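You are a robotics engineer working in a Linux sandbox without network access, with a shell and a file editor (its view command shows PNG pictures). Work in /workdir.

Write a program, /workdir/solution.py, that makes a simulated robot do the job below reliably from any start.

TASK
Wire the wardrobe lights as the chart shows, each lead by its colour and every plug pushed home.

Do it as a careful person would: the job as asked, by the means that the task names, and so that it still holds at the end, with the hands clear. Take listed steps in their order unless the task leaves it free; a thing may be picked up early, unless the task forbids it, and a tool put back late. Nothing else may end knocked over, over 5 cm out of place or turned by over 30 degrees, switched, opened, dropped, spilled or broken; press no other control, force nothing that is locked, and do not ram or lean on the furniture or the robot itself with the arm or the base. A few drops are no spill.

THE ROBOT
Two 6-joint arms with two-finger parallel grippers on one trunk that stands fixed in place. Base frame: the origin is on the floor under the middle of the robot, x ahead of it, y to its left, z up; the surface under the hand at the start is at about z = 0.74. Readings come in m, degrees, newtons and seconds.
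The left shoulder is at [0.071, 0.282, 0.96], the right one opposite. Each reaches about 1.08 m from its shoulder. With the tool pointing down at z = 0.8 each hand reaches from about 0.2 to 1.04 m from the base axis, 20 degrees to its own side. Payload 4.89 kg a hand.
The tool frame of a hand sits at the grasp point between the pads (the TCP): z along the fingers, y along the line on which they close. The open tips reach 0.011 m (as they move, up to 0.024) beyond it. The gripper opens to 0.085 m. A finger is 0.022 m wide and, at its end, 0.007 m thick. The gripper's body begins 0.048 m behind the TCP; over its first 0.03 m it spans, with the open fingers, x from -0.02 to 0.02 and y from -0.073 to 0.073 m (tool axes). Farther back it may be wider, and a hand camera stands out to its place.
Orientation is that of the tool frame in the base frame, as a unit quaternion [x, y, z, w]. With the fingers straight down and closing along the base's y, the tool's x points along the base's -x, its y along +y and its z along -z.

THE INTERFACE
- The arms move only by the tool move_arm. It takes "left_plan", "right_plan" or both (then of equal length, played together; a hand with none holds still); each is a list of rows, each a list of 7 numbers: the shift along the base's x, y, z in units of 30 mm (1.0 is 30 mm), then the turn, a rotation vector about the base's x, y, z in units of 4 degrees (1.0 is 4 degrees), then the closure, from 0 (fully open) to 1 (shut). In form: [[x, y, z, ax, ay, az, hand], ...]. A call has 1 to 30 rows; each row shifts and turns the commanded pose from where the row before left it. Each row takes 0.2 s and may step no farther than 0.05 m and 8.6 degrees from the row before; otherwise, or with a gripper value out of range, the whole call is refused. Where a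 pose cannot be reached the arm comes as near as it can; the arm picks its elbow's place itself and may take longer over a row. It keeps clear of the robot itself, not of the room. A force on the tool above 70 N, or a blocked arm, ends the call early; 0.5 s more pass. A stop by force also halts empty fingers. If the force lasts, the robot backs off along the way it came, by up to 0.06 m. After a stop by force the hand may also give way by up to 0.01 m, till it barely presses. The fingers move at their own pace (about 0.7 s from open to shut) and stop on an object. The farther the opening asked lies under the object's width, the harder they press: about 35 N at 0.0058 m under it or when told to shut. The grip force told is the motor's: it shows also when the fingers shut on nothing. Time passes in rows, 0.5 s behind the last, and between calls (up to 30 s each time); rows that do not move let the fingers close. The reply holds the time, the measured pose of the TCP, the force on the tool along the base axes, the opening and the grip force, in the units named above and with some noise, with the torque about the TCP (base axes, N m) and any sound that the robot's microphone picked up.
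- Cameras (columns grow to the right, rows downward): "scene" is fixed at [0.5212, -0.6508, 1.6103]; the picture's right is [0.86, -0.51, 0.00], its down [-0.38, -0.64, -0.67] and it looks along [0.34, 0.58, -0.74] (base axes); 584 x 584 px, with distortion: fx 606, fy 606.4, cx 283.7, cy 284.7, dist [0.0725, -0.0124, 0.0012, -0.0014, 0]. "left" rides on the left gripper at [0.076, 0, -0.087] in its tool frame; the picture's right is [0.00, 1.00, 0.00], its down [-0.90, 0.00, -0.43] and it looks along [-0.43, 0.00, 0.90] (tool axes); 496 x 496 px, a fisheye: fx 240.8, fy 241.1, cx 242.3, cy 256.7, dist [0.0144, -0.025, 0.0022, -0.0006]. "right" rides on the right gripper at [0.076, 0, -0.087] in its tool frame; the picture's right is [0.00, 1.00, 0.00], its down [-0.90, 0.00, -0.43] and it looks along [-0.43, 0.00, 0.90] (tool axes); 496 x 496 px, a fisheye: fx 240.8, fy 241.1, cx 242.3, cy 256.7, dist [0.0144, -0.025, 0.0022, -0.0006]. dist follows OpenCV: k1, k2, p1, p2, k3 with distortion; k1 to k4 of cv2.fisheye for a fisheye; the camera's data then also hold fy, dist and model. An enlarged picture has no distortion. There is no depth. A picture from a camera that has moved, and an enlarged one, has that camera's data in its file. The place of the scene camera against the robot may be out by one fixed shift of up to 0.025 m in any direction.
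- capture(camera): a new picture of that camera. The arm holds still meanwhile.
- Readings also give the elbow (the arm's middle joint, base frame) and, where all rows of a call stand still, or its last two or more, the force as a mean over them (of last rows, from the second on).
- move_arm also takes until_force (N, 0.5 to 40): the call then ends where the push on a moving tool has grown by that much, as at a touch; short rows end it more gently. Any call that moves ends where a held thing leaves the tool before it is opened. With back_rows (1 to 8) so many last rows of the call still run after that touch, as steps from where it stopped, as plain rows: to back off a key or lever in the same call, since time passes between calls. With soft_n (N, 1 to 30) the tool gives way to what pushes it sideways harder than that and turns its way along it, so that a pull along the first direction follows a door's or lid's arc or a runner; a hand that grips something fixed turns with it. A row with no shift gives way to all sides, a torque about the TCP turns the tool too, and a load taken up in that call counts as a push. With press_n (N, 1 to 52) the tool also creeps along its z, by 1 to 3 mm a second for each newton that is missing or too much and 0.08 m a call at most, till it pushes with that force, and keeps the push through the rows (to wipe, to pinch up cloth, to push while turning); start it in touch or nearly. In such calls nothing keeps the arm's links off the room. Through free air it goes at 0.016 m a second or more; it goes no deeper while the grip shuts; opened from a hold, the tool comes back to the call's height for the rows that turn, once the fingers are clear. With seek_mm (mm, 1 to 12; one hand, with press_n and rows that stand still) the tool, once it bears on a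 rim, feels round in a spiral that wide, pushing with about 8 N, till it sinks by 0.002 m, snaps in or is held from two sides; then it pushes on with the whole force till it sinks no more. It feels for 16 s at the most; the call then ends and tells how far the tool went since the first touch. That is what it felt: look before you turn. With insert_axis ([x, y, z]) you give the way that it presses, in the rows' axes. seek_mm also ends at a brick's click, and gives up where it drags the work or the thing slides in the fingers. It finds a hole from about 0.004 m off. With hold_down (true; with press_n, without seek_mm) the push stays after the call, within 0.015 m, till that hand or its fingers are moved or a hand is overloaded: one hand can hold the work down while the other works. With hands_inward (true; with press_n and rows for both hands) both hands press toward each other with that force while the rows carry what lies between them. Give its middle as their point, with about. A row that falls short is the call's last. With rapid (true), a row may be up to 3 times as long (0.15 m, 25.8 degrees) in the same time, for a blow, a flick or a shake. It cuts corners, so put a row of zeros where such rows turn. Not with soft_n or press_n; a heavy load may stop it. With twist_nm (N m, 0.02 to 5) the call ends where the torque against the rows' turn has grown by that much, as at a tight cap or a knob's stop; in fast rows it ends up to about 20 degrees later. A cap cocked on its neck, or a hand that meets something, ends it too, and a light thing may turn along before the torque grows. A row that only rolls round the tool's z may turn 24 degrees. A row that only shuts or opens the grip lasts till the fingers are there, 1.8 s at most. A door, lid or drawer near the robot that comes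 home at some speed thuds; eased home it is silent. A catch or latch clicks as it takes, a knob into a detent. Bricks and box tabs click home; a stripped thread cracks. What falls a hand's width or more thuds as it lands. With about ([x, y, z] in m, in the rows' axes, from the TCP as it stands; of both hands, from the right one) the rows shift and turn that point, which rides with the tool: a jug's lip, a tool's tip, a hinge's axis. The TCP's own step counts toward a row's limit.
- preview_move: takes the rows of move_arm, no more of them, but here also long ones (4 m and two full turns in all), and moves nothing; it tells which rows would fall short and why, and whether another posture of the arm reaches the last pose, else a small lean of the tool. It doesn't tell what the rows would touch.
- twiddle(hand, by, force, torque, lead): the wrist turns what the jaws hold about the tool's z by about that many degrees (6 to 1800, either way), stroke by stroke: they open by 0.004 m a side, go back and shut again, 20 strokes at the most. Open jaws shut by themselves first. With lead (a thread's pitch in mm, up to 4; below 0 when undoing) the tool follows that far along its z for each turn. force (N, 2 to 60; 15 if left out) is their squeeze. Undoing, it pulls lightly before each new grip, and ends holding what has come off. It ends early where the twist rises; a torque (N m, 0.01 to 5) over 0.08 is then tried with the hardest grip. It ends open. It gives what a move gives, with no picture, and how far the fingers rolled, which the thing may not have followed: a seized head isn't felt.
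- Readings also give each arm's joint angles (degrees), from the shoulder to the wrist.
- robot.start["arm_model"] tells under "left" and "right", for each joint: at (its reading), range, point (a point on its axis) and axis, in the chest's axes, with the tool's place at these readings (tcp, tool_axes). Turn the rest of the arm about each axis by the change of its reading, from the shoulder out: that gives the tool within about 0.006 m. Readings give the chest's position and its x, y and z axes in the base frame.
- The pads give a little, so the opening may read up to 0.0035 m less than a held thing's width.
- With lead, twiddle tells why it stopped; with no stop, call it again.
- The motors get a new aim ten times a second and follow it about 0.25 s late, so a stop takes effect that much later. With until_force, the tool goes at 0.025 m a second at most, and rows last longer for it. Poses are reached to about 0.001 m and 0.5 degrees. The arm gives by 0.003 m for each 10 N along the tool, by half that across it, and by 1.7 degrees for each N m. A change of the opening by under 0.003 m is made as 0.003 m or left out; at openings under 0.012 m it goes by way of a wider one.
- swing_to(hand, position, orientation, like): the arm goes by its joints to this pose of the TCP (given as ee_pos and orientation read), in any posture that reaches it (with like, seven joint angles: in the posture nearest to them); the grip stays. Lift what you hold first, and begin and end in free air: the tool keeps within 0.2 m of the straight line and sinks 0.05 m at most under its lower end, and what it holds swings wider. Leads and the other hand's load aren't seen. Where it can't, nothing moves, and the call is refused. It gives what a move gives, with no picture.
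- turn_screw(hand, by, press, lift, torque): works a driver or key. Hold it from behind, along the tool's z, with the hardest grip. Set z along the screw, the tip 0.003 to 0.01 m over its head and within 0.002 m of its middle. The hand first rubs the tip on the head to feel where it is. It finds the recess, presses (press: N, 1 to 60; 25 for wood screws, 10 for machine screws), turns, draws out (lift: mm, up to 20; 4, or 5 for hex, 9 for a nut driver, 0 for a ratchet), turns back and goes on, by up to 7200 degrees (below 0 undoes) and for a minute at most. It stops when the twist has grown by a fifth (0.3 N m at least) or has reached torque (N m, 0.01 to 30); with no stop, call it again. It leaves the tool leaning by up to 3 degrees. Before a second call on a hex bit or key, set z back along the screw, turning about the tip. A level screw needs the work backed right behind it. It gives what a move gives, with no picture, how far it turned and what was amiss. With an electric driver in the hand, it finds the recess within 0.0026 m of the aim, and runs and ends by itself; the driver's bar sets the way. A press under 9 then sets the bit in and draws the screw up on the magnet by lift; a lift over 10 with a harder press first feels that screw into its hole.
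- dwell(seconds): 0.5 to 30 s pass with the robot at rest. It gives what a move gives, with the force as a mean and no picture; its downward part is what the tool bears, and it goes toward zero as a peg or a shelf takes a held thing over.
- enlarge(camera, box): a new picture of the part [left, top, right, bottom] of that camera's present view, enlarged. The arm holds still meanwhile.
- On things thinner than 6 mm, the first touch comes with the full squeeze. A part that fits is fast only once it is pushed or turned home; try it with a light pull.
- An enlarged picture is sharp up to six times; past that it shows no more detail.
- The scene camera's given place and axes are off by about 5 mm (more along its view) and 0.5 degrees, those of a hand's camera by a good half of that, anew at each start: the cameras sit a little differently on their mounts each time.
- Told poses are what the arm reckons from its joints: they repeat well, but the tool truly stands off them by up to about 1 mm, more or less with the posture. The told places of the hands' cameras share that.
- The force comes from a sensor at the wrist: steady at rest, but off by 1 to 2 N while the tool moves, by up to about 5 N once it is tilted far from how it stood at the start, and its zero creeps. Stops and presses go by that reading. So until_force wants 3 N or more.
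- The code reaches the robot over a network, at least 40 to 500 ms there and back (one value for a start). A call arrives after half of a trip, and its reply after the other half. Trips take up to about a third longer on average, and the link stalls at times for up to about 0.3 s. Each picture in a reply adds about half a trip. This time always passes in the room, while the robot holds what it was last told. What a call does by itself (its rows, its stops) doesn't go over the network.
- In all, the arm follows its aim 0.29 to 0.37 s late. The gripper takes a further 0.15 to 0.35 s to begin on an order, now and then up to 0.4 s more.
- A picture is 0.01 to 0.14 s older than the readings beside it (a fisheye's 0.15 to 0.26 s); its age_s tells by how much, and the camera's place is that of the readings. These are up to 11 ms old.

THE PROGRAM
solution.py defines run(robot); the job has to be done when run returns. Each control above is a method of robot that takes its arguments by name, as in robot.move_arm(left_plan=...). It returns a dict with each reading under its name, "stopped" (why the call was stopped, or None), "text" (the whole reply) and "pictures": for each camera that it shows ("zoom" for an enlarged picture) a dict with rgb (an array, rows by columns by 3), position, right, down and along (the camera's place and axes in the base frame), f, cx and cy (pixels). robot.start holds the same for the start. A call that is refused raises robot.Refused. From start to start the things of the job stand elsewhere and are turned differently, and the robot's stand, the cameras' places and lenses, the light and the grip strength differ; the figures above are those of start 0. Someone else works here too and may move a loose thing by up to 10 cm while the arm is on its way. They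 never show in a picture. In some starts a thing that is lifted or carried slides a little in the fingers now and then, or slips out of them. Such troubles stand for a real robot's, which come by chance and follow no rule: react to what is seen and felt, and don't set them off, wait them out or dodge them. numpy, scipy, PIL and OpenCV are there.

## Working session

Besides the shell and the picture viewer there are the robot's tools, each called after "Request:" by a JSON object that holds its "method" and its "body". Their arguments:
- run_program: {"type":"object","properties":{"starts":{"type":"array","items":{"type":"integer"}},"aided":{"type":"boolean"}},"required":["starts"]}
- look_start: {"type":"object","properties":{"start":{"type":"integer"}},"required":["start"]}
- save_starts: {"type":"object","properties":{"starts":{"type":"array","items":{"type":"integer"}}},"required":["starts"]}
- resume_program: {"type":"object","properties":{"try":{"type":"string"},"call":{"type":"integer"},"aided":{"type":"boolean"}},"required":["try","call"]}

Start 0 reads:
clock: 0.0
left_ee_pos: [0.5372, 0.3229, 1.0231]
left_orientation: [0.0, 1.0, 0.0, -0.001]
left_wrist_force: [0.0, 0.0, 0.0]
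left_ft_torque: [0.0, 0.0, 0.0]
left_grip_width: 0.0851
left_finger_force: 0.0
left_joint angles: [-4.5, -0.7, 0.0, 108.5, 107.7, 90.0, -4.5]
left_elbow: [0.056, 0.4131, 1.3851]
right_ee_pos: [0.5911, -0.1677, 1.0933]
right_orientation: [0.0, 1.0, 0.0, 0.0]
right_wrist_force: [0.0, 0.0, 0.0]
right_ft_torque: [0.0, 0.0, 0.0]
right_grip_width: 0.0851
right_finger_force: 0.1
right_joint angles: [12.2, 11.2, 0.0, 84.8, 96.1, 89.9, 12.2]
right_elbow: [0.1388, -0.396, 1.3769]
chest position: [0.0001, 0.0, 0.9602]
chest axes: [[1.0, -0.0002, 0.0], [0.0002, 1.0, 0.0], [0.0, 0.0, 1.0]]
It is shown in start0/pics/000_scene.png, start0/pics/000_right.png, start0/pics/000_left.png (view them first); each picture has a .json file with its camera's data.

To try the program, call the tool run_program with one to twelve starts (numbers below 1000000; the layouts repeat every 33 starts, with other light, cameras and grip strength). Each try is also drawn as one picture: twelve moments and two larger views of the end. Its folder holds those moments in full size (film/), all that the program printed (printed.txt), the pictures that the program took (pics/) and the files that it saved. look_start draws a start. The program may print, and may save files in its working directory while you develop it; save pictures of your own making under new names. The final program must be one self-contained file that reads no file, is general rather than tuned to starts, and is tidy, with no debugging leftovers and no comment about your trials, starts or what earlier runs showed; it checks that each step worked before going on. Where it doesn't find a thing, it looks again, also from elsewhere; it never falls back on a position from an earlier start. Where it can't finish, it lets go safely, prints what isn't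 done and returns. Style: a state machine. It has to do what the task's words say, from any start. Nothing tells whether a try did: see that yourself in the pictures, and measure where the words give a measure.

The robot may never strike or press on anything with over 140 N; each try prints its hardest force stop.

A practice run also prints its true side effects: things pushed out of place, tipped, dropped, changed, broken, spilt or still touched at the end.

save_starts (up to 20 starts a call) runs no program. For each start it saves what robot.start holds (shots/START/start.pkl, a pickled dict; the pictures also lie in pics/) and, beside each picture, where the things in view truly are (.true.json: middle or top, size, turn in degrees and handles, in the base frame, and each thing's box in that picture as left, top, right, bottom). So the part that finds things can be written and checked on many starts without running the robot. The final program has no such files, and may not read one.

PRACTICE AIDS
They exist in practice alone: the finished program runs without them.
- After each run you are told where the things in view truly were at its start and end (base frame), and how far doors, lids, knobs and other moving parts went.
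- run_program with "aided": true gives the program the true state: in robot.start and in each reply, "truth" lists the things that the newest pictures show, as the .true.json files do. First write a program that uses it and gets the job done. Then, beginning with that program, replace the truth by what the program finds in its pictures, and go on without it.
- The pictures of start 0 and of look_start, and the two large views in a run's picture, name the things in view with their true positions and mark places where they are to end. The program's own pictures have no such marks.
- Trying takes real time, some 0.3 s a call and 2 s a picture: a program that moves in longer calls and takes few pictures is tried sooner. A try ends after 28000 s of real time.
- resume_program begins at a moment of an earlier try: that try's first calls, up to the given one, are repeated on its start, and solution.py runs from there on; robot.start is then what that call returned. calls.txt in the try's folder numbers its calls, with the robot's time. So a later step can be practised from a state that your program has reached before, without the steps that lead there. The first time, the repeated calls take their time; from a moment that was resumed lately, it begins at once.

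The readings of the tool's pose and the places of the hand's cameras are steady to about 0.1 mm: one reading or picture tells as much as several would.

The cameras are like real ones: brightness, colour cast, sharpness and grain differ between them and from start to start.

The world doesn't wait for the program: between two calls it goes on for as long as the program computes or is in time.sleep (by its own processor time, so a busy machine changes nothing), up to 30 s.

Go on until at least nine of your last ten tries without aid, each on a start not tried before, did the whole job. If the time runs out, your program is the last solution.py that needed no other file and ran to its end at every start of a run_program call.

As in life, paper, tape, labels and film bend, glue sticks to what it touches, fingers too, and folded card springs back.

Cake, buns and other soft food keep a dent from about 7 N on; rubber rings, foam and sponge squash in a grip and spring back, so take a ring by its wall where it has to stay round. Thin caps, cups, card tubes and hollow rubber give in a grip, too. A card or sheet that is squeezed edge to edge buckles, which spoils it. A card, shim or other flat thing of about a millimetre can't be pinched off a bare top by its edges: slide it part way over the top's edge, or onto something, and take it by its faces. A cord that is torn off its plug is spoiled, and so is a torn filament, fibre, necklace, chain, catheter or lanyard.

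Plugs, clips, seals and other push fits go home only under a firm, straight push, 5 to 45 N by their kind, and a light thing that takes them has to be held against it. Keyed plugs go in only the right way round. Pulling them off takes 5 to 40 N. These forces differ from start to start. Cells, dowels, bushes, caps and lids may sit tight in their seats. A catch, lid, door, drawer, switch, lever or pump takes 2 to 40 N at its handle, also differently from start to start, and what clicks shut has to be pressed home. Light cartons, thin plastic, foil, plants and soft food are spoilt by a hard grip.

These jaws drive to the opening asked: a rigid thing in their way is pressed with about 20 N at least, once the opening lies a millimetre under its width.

```bash
cd /workdir; ls -laR . | head -50; cat start0/pics/*.json; nproc; python3 -c "import cv2, scipy, numpy; print(cv2.__version__, scipy.__version__, numpy.__version__)"
```

```text
.:
total 16
drwxr-xr-x  4 agent agent 4096 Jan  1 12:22 .
drwxr-xr-x 22 root  root  4096 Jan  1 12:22 ..
drwxr-xr-x  2 agent agent 4096 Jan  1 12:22 pics
drwxr-xr-x  3 agent agent 4096 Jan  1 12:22 start0

./pics:
total 8
drwxr-xr-x 2 agent agent 4096 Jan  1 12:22 .
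drwxr-xr-x 4 agent agent 4096 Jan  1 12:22 ..

./start0:
total 12
drwxr-xr-x 3 agent agent 4096 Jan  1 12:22 .
drwxr-xr-x 4 agent agent 4096 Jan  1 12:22 ..
drwxr-xr-x 2 agent agent 4096 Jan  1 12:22 pics

./start0/pics:
total 1080
drwxr-xr-x 2 agent agent   4096 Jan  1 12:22 .
drwxr-xr-x 3 agent agent   4096 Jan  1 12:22 ..
-rw-r--r-- 1 agent agent    270 Jan  1  1970 000_left.json
-rw-r--r-- 1 agent agent 336611 Jan  1  1970 000_left.png
-rw-r--r-- 1 agent agent    272 Jan  1  1970 000_right.json
-rw-r--r-- 1 agent agent 324901 Jan  1  1970 000_right.png
-rw-r--r-- 1 agent agent    278 Jan  1  1970 000_scene.json
-rw-r--r-- 1 agent agent 416671 Jan  1  1970 000_scene.png
{"position": [0.4615, 0.323, 1.1098], "right": [-0.0004, 1.0, 0.0005], "down": [0.9029, 0.0001, 0.4299], "along": [0.4299, 0.0007, -0.9029], "f": 240.8, "cx": 242.3, "cy": 256.7, "fy": 241.1, "dist": [0.0144, -0.025, 0.0022, -0.0006], "model": "fisheye", "age_s": 0.232}{"position": [0.5141, -0.1677, 1.1798], "right": [-0.0008, 1.0, 0.0011], "down": [0.9026, 0.0003, 0.4305], "along": [0.4305, 0.0014, -0.9026], "f": 240.8, "cx": 242.3, "cy": 256.7, "fy": 241.1, "dist": [0.0144, -0.025, 0.0022, -0.0006], "model": "fisheye", "age_s": 0.192}{"position": [0.5212, -0.6508, 1.6103], "right": [0.8579, -0.5139, 0.0], "down": [-0.3811, -0.6363, -0.6707], "along": [0.3447, 0.5754, -0.7417], "f": 606.0, "cx": 283.7, "cy": 284.7, "fy": 606.4, "dist": [0.0725, -0.0124, 0.0012, -0.0014, 0], "model": "radial", "age_s": 0.103}2
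4.12.0 1.16.1 2.3.5
```

View /workdir/start0/pics/000_scene.png

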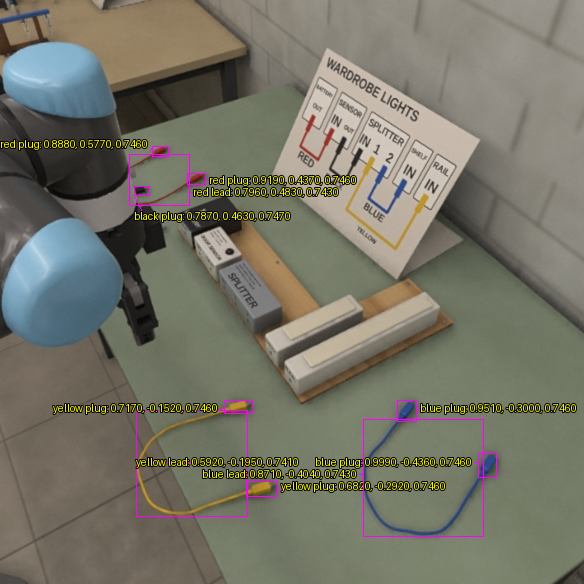

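View /workdir/start0/pics/000_right.png

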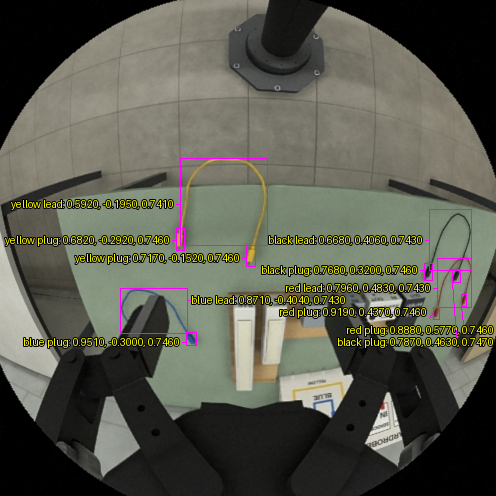

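View /workdir/start0/pics/000_left.png

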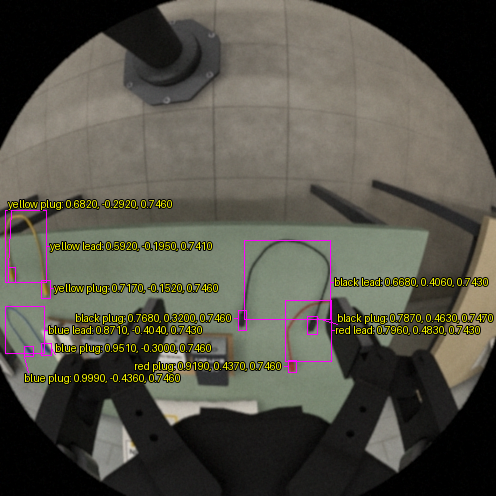

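Request:
{"method": "save_starts", "body": {"starts": [0,1,2,3,4,5,6,7,8,9,10,11,12,13,14,15,16,17,18,19]}}

```text
shots/0: start.pkl, pics/000_scene.true.json, pics/000_right.true.json, pics/000_left.true.json
shots/1: start.pkl, pics/000_scene.true.json, pics/000_right.true.json, pics/000_left.true.json
shots/2: start.pkl, pics/000_scene.true.json, pics/000_right.true.json, pics/000_left.true.json
shots/3: start.pkl, pics/000_scene.true.json, pics/000_right.true.json, pics/000_left.true.json
shots/4: start.pkl, pics/000_scene.true.json, pics/000_right.true.json, pics/000_left.true.json
shots/5: start.pkl, pics/000_scene.true.json, pics/000_right.true.json, pics/000_left.true.json
shots/6: start.pkl, pics/000_scene.true.json, pics/000_right.true.json, pics/000_left.true.json
shots/7: start.pkl, pics/000_scene.true.json, pics/000_right.true.json, pics/000_left.true.json
shots/8: start.pkl, pics/000_scene.true.json, pics/000_right.true.json, pics/000_left.true.json
shots/9: start.pkl, pics/000_scene.true.json, pics/000_right.true.json, pics/000_left.true.json
shots/10: start.pkl, pics/000_scene.true.json, pics/000_right.true.json, pics/000_left.true.json
shots/11: start.pkl, pics/000_scene.true.json, pics/000_right.true.json, pics/000_left.true.json
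shots/12: start.pkl, pics/000_scene.true.json, pics/000_right.true.json, pics/000_left.true.json
shots/13: start.pkl, pics/000_scene.true.json, pics/000_right.true.json, pics/000_left.true.json
shots/14: start.pkl, pics/000_scene.true.json, pics/000_right.true.json, pics/000_left.true.json
shots/15: start.pkl, pics/000_scene.true.json, pics/000_right.true.json, pics/000_left.true.json
shots/16: start.pkl, pics/000_scene.true.json, pics/000_right.true.json, pics/000_left.true.json
shots/17: start.pkl, pics/000_scene.true.json, pics/000_right.true.json, pics/000_left.true.json
shots/18: start.pkl, pics/000_scene.true.json, pics/000_right.true.json, pics/000_left.true.json
shots/19: start.pkl, pics/000_scene.true.json, pics/000_right.true.json, pics/000_left.true.json
```

```bash
cd /workdir; ls -R shots | head -30; ls pics | head
```

```text
shots:
0
1
10
11
12
13
14
15
16
17
18
19
2
3
4
5
6
7
8
9

shots/0:
pics
start.pkl

shots/0/pics:
000_left.json
000_left.png
000_left.true.json
```

Request:
{"method": "save_starts", "body": {"starts": [20,21,22,23,24,25,26,27,28,29,30,31,32]}}

```text
shots/20: start.pkl, pics/000_scene.true.json, pics/000_right.true.json, pics/000_left.true.json
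shots/21: start.pkl, pics/000_scene.true.json, pics/000_right.true.json, pics/000_left.true.json
shots/22: start.pkl, pics/000_scene.true.json, pics/000_right.true.json, pics/000_left.true.json
shots/23: start.pkl, pics/000_scene.true.json, pics/000_right.true.json, pics/000_left.true.json
shots/24: start.pkl, pics/000_scene.true.json, pics/000_right.true.json, pics/000_left.true.json
shots/25: start.pkl, pics/000_scene.true.json, pics/000_right.true.json, pics/000_left.true.json
shots/26: start.pkl, pics/000_scene.true.json, pics/000_right.true.json, pics/000_left.true.json
shots/27: start.pkl, pics/000_scene.true.json, pics/000_right.true.json, pics/000_left.true.json
shots/28: start.pkl, pics/000_scene.true.json, pics/000_right.true.json, pics/000_left.true.json
shots/29: start.pkl, pics/000_scene.true.json, pics/000_right.true.json, pics/000_left.true.json
shots/30: start.pkl, pics/000_scene.true.json, pics/000_right.true.json, pics/000_left.true.json
shots/31: start.pkl, pics/000_scene.true.json, pics/000_right.true.json, pics/000_left.true.json
shots/32: start.pkl, pics/000_scene.true.json, pics/000_right.true.json, pics/000_left.true.json
```

```bash
cd /workdir; cat shots/0/pics/000_scene.true.json; echo; cat shots/0/pics/000_right.true.json; echo; python3 -c "
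import pickle
d=pickle.load(open('shots/0/start.pkl','rb'))
for k,v in d.items():
    if k=='pictures':
        for c,p in v.items(): print(c,{a:(b if a!='rgb' else b.shape) for a,b in p.items()})
    else: print(k,v)
"
```

```text
{"time_s": 0.0, "things": [{"name": "red lead", "centre": [0.796, 0.483, 0.743], "corners": [[0.898, 0.432, 0.746], [0.867, 0.573, 0.746], [0.739, 0.512, 0.742], [0.757, 0.433, 0.742]], "top_z": 0.746, "box": [129, 154, 189, 205]}, {"name": "red plug", "centre": [0.888, 0.577, 0.746], "size": [0.013, 0.013, 0.048], "yaw": -78.0, "tilt": 90, "foot_top_z": [0.74, 0.753], "box": [152, 146, 168, 156]}, {"name": "red plug", "centre": [0.919, 0.437, 0.746], "size": [0.013, 0.013, 0.048], "yaw": -78.0, "tilt": 90, "foot_top_z": [0.74, 0.753], "box": [187, 173, 205, 184]}, {"name": "black lead", "centre": [0.668, 0.406, 0.743], "corners": [[0.765, 0.466, 0.747], [0.642, 0.469, 0.742], [0.614, 0.367, 0.742], [0.747, 0.323, 0.746]], "top_z": 0.747}, {"name": "black plug", "centre": [0.787, 0.463, 0.747], "size": [0.013, 0.013, 0.048], "yaw": -98.0, "tilt": 88, "foot_top_z": [0.74, 0.754], "box": [134, 186, 149, 195]}, {"name": "black plug", "centre": [0.768, 0.32, 0.746], "size": [0.013, 0.013, 0.048], "yaw": -98.0, "tilt": 90, "foot_top_z": [0.74, 0.753]}, {"name": "yellow lead", "centre": [0.592, -0.195, 0.741], "corners": [[0.696, -0.147, 0.746], [0.565, -0.135, 0.741], [0.537, -0.232, 0.738], [0.661, -0.287, 0.746]], "top_z": 0.746, "box": [136, 410, 247, 516]}, {"name": "yellow plug", "centre": [0.717, -0.152, 0.746], "size": [0.013, 0.013, 0.048], "yaw": -104.0, "tilt": 90, "foot_top_z": [0.74, 0.753], "box": [224, 400, 252, 413]}, {"name": "yellow plug", "centre": [0.682, -0.292, 0.746], "size": [0.013, 0.013, 0.048], "yaw": -104.0, "tilt": 90,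 "foot_top_z": [0.74, 0.753], "box": [246, 481, 277, 496]}, {"name": "blue lead", "centre": [0.871, -0.404, 0.743], "corners": [[0.978, -0.443, 0.746], [0.931, -0.307, 0.746], [0.814, -0.374, 0.742], [0.858, -0.47, 0.742]], "top_z": 0.746, "box": [363, 419, 483, 536]}, {"name": "blue plug", "centre": [0.951, -0.3, 0.746], "size": [0.013, 0.013, 0.048], "yaw": -71.0, "tilt": 90, "foot_top_z": [0.74, 0.753], "box": [397, 400, 416, 421]}, {"name": "blue plug", "centre": [0.999, -0.436, 0.746], "size": [0.013, 0.013, 0.048], "yaw": -71.0, "tilt": 90, "foot_top_z": [0.74, 0.753], "box": [478, 453, 496, 477]}]}
{"time_s": 0.0, "things": [{"name": "red lead", "centre": [0.796, 0.483, 0.743], "corners": [[0.898, 0.432, 0.746], [0.867, 0.573, 0.746], [0.739, 0.512, 0.742], [0.757, 0.433, 0.742]], "top_z": 0.746, "box": [437, 258, 471, 307]}, {"name": "red plug", "centre": [0.888, 0.577, 0.746], "size": [0.013, 0.013, 0.048], "yaw": -78.0, "tilt": 90, "foot_top_z": [0.74, 0.753], "box": [461, 294, 466, 306]}, {"name": "red plug", "centre": [0.919, 0.437, 0.746], "size": [0.013, 0.013, 0.048], "yaw": -78.0, "tilt": 90, "foot_top_z": [0.74, 0.753], "box": [433, 307, 439, 319]}, {"name": "black lead", "centre": [0.668, 0.406, 0.743], "corners": [[0.765, 0.466, 0.747], [0.642, 0.469, 0.742], [0.614, 0.367, 0.742], [0.747, 0.323, 0.746]], "top_z": 0.747, "box": [429, 209, 471, 270]}, {"name": "black plug", "centre": [0.787, 0.463, 0.747], "size": [0.013, 0.013, 0.048], "yaw": -98.0, "tilt": 88, "foot_top_z": [0.74, 0.754], "box": [452, 269, 460, 282]}, {"name": "black plug", "centre": [0.768, 0.32, 0.746], "size": [0.013, 0.013, 0.048], "yaw": -98.0, "tilt": 90, "foot_top_z": [0.74, 0.753], "box": [424, 263, 432, 280]}, {"name": "yellow lead", "centre": [0.592, -0.195, 0.741], "corners":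 [[0.696, -0.147, 0.746], [0.565, -0.135, 0.741], [0.537, -0.232, 0.738], [0.661, -0.287, 0.746]], "top_z": 0.746, "box": [180, 158, 267, 245]}, {"name": "yellow plug", "centre": [0.717, -0.152, 0.746], "size": [0.013, 0.013, 0.048], "yaw": -104.0, "tilt": 90, "foot_top_z": [0.74, 0.753], "box": [246, 245, 255, 266]}, {"name": "yellow plug", "centre": [0.682, -0.292, 0.746], "size": [0.013, 0.013, 0.048], "yaw": -104.0, "tilt": 90, "foot_top_z": [0.74, 0.753], "box": [176, 228, 184, 250]}, {"name": "blue lead", "centre": [0.871, -0.404, 0.743], "corners": [[0.978, -0.443, 0.746], [0.931, -0.307, 0.746], [0.814, -0.374, 0.742], [0.858, -0.47, 0.742]], "top_z": 0.746, "box": [120, 288, 187, 333]}, {"name": "blue plug", "centre": [0.951, -0.3, 0.746], "size": [0.013, 0.013, 0.048], "yaw": -71.0, "tilt": 90, "foot_top_z": [0.74, 0.753], "box": [186, 332, 196, 345]}, {"name": "blue plug", "centre": [0.999, -0.436, 0.746], "size": [0.013, 0.013, 0.048], "yaw": -71.0, "tilt": 90, "foot_top_z": [0.74, 0.753]}]}
stopped None
text clock: 0.0
left_ee_pos: [0.5372, 0.3229, 1.0231]
left_orientation: [0.0, 1.0, 0.0, -0.001]
left_wrist_force: [0.0, 0.0, 0.0]
left_ft_torque: [0.0, 0.0, 0.0]
left_grip_width: 0.0851
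left_finger_force: 0.0
left_joint angles: [-4.5, -0.7, 0.0, 108.5, 107.7, 90.0, -4.5]
left_elbow: [0.056, 0.4131, 1.3851]
right_ee_pos: [0.5911, -0.1677, 1.0933]
right_orientation: [0.0, 1.0, 0.0, 0.0]
right_wrist_force: [0.0, 0.0, 0.0]
right_ft_torque: [0.0, 0.0, 0.0]
right_grip_width: 0.0851
right_finger_force: 0.1
right_joint angles: [12.2, 11.2, 0.0, 84.8, 96.1, 89.9, 12.2]
right_elbow: [0.1388, -0.396, 1.3769]
chest position: [0.0001, 0.0, 0.9602]
chest axes: [[1.0, -0.0002, 0.0], [0.0002, 1.0, 0.0], [0.0, 0.0, 1.0]]
clock 0.0
left_ee_pos [0.5372, 0.3229, 1.0231]
left_orientation [0.0, 1.0, 0.0, -0.001]
left_wrist_force [0.0, 0.0, 0.0]
left_ft_torque [0.0, 0.0, 0.0]
left_grip_width 0.0851
left_finger_force 0.0
left_joint angles [-4.5, -0.7, 0.0, 108.5, 107.7, 90.0, -4.5]
left_elbow [0.056, 0.4131, 1.3851]
right_ee_pos [0.5911, -0.1677, 1.0933]
right_orientation [0.0, 1.0, 0.0, 0.0]
right_wrist_force [0.0, 0.0, 0.0]
right_ft_torque [0.0, 0.0, 0.0]
right_grip_width 0.0851
right_finger_force 0.1
right_joint angles [12.2, 11.2, 0.0, 84.8, 96.1, 89.9, 12.2]
right_elbow [0.1388, -0.396, 1.3769]
chest position [0.0001, 0.0, 0.9602]
chest axes [[1.0, -0.0002, 0.0], [0.0002, 1.0, 0.0], [0.0, 0.0, 1.0]]
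scene {'position': array([ 0.5212, -0.6508,  1.6103]), 'right': array([ 0.8579, -0.5139,  0.    ]), 'down': array([-0.3811, -0.6363, -0.6707]), 'along': array([ 0.3447,  0.5754, -0.7417]), 'f': 606.0, 'cx': 283.7, 'cy': 284.7, 'fy': 606.4, 'dist': array([ 0.0725, -0.0124,  0.0012, -0.0014,  0.    ]), 'model': 'radial', 'age_s': 0.103, 'rgb': (584, 584, 3)}
right {'position': array([ 0.5141, -0.1677,  1.1798]), 'right': array([-8.0e-04,  1.0e+00,  1.1e-03]), 'down': array([9.026e-01, 3.000e-04, 4.305e-01]), 'along': array([ 0.4305,  0.0014, -0.9026]), 'f': 240.8, 'cx': 242.3, 'cy': 256.7, 'fy': 241.1, 'dist': array([ 0.0144, -0.025 ,  0.0022, -0.0006]), 'model': 'fisheye', 'age_s': 0.192, 'rgb': (496, 496, 3)}
left {'position': array([0.4615, 0.323 , 1.1098]), 'right': array([-4.e-04,  1.e+00,  5.e-04]), 'down': array([9.029e-01, 1.000e-04, 4.299e-01]), 'along': array([ 4.299e-01,  7.000e-04, -9.029e-01]), 'f': 240.8, 'cx': 242.3, 'cy': 256.7, 'fy': 241.1, 'dist': array([ 0.0144, -0.025 ,  0.0022, -0.0006]), 'model': 'fisheye', 'age_s': 0.232, 'rgb': (496, 496, 3)}
arm_model {'left': {'at': [-4.48, -0.66, 0.0, 108.46, 107.75, 90.01, -4.52], 'range': [[-170.0, 170.0], [-95.0, 112.0], [0.0, 0.0], [2.0, 164.0], [-66.0, 273.0], [-170.0, 170.0], [-175.0, 175.0]], 'point': [[0.06, 0.42, 0.0], [0.0708, 0.2824, 0.0], [0.0708, 0.2824, 0.0], [0.0557, 0.4126, 0.425], [0.4278, 0.4418, 0.3051], [0.4377, 0.3152, 0.3051], [0.5373, 0.323, 0.205]], 'axis': [[0.0, 0.0, -1.0], [-0.0782, 0.9969, 0.0], [0.0, 0.0, 0.0], [-0.0782, 0.9969, 0.0], [0.0782, -0.9969, 0.0], [0.9969, 0.0782, -0.001], [0.001, 0.0, 1.0]], 'slides': [False, False, False, False, False, False, False], 'tcp': [0.5372, 0.323, 0.063], 'tool_axes': [[-1.0, 0.0006, 0.001], [0.0006, 1.0, 0.0], [-0.001, 0.0, -1.0]]}, 'right': {'at':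 [12.23, 11.25, 0.0, 84.83, 96.06, 89.95, 12.23], 'range': [[-170.0, 170.0], [-95.0, 112.0], [0.0, 0.0], [2.0, 164.0], [-66.0, 273.0], [-170.0, 170.0], [-175.0, 175.0]], 'point': [[0.06, -0.42, 0.0], [0.0308, -0.2851, 0.0], [0.0308, -0.2851, 0.0], [0.1395, -0.3956, 0.4168], [0.5205, -0.313, 0.3753], [0.4936, -0.1889, 0.3753], [0.5913, -0.1676, 0.2753]], 'axis': [[0.0, 0.0, 1.0], [-0.2118, 0.9773, 0.0], [0.0, 0.0, 0.0], [-0.2118, 0.9773, 0.0], [0.2118, -0.9773, 0.0], [-0.9773, -0.2118, 0.0003], [-0.0005, 0.0008, -1.0]], 'slides': [False, False, False, False, False, False, False], 'tcp': [0.5912, -0.1675, 0.1333], 'tool_axes': [[-1.0, 0.0, 0.0005], [0.0, 1.0, 0.0008], [-0.0005, 0.0008, -1.0]]}}
```

```bash
cd /workdir; mkdir -p my; cat > my/mont.py <<'E'
import pickle,cv2,numpy as np
for g in range(0,33,9):
    ims=[]
    for s in range(g,g+9):
        if s<33:
            d=pickle.load(open(f'shots/{s}/start.pkl','rb'))
            im=np.ascontiguousarray(d['pictures']['scene']['rgb'][...,::-1])
            cv2.putText(im,str(s),(5,25),0,0.9,(0,255,255),2)
        else: im=np.zeros((584,584,3),np.uint8)
        ims.append(im)
    cv2.imwrite(f'my/scene_{g}.png',np.vstack([np.hstack(ims[i*3:i*3+3]) for i in range(3)]))
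E
python3 my/mont.py
```

```text
(no output)
```

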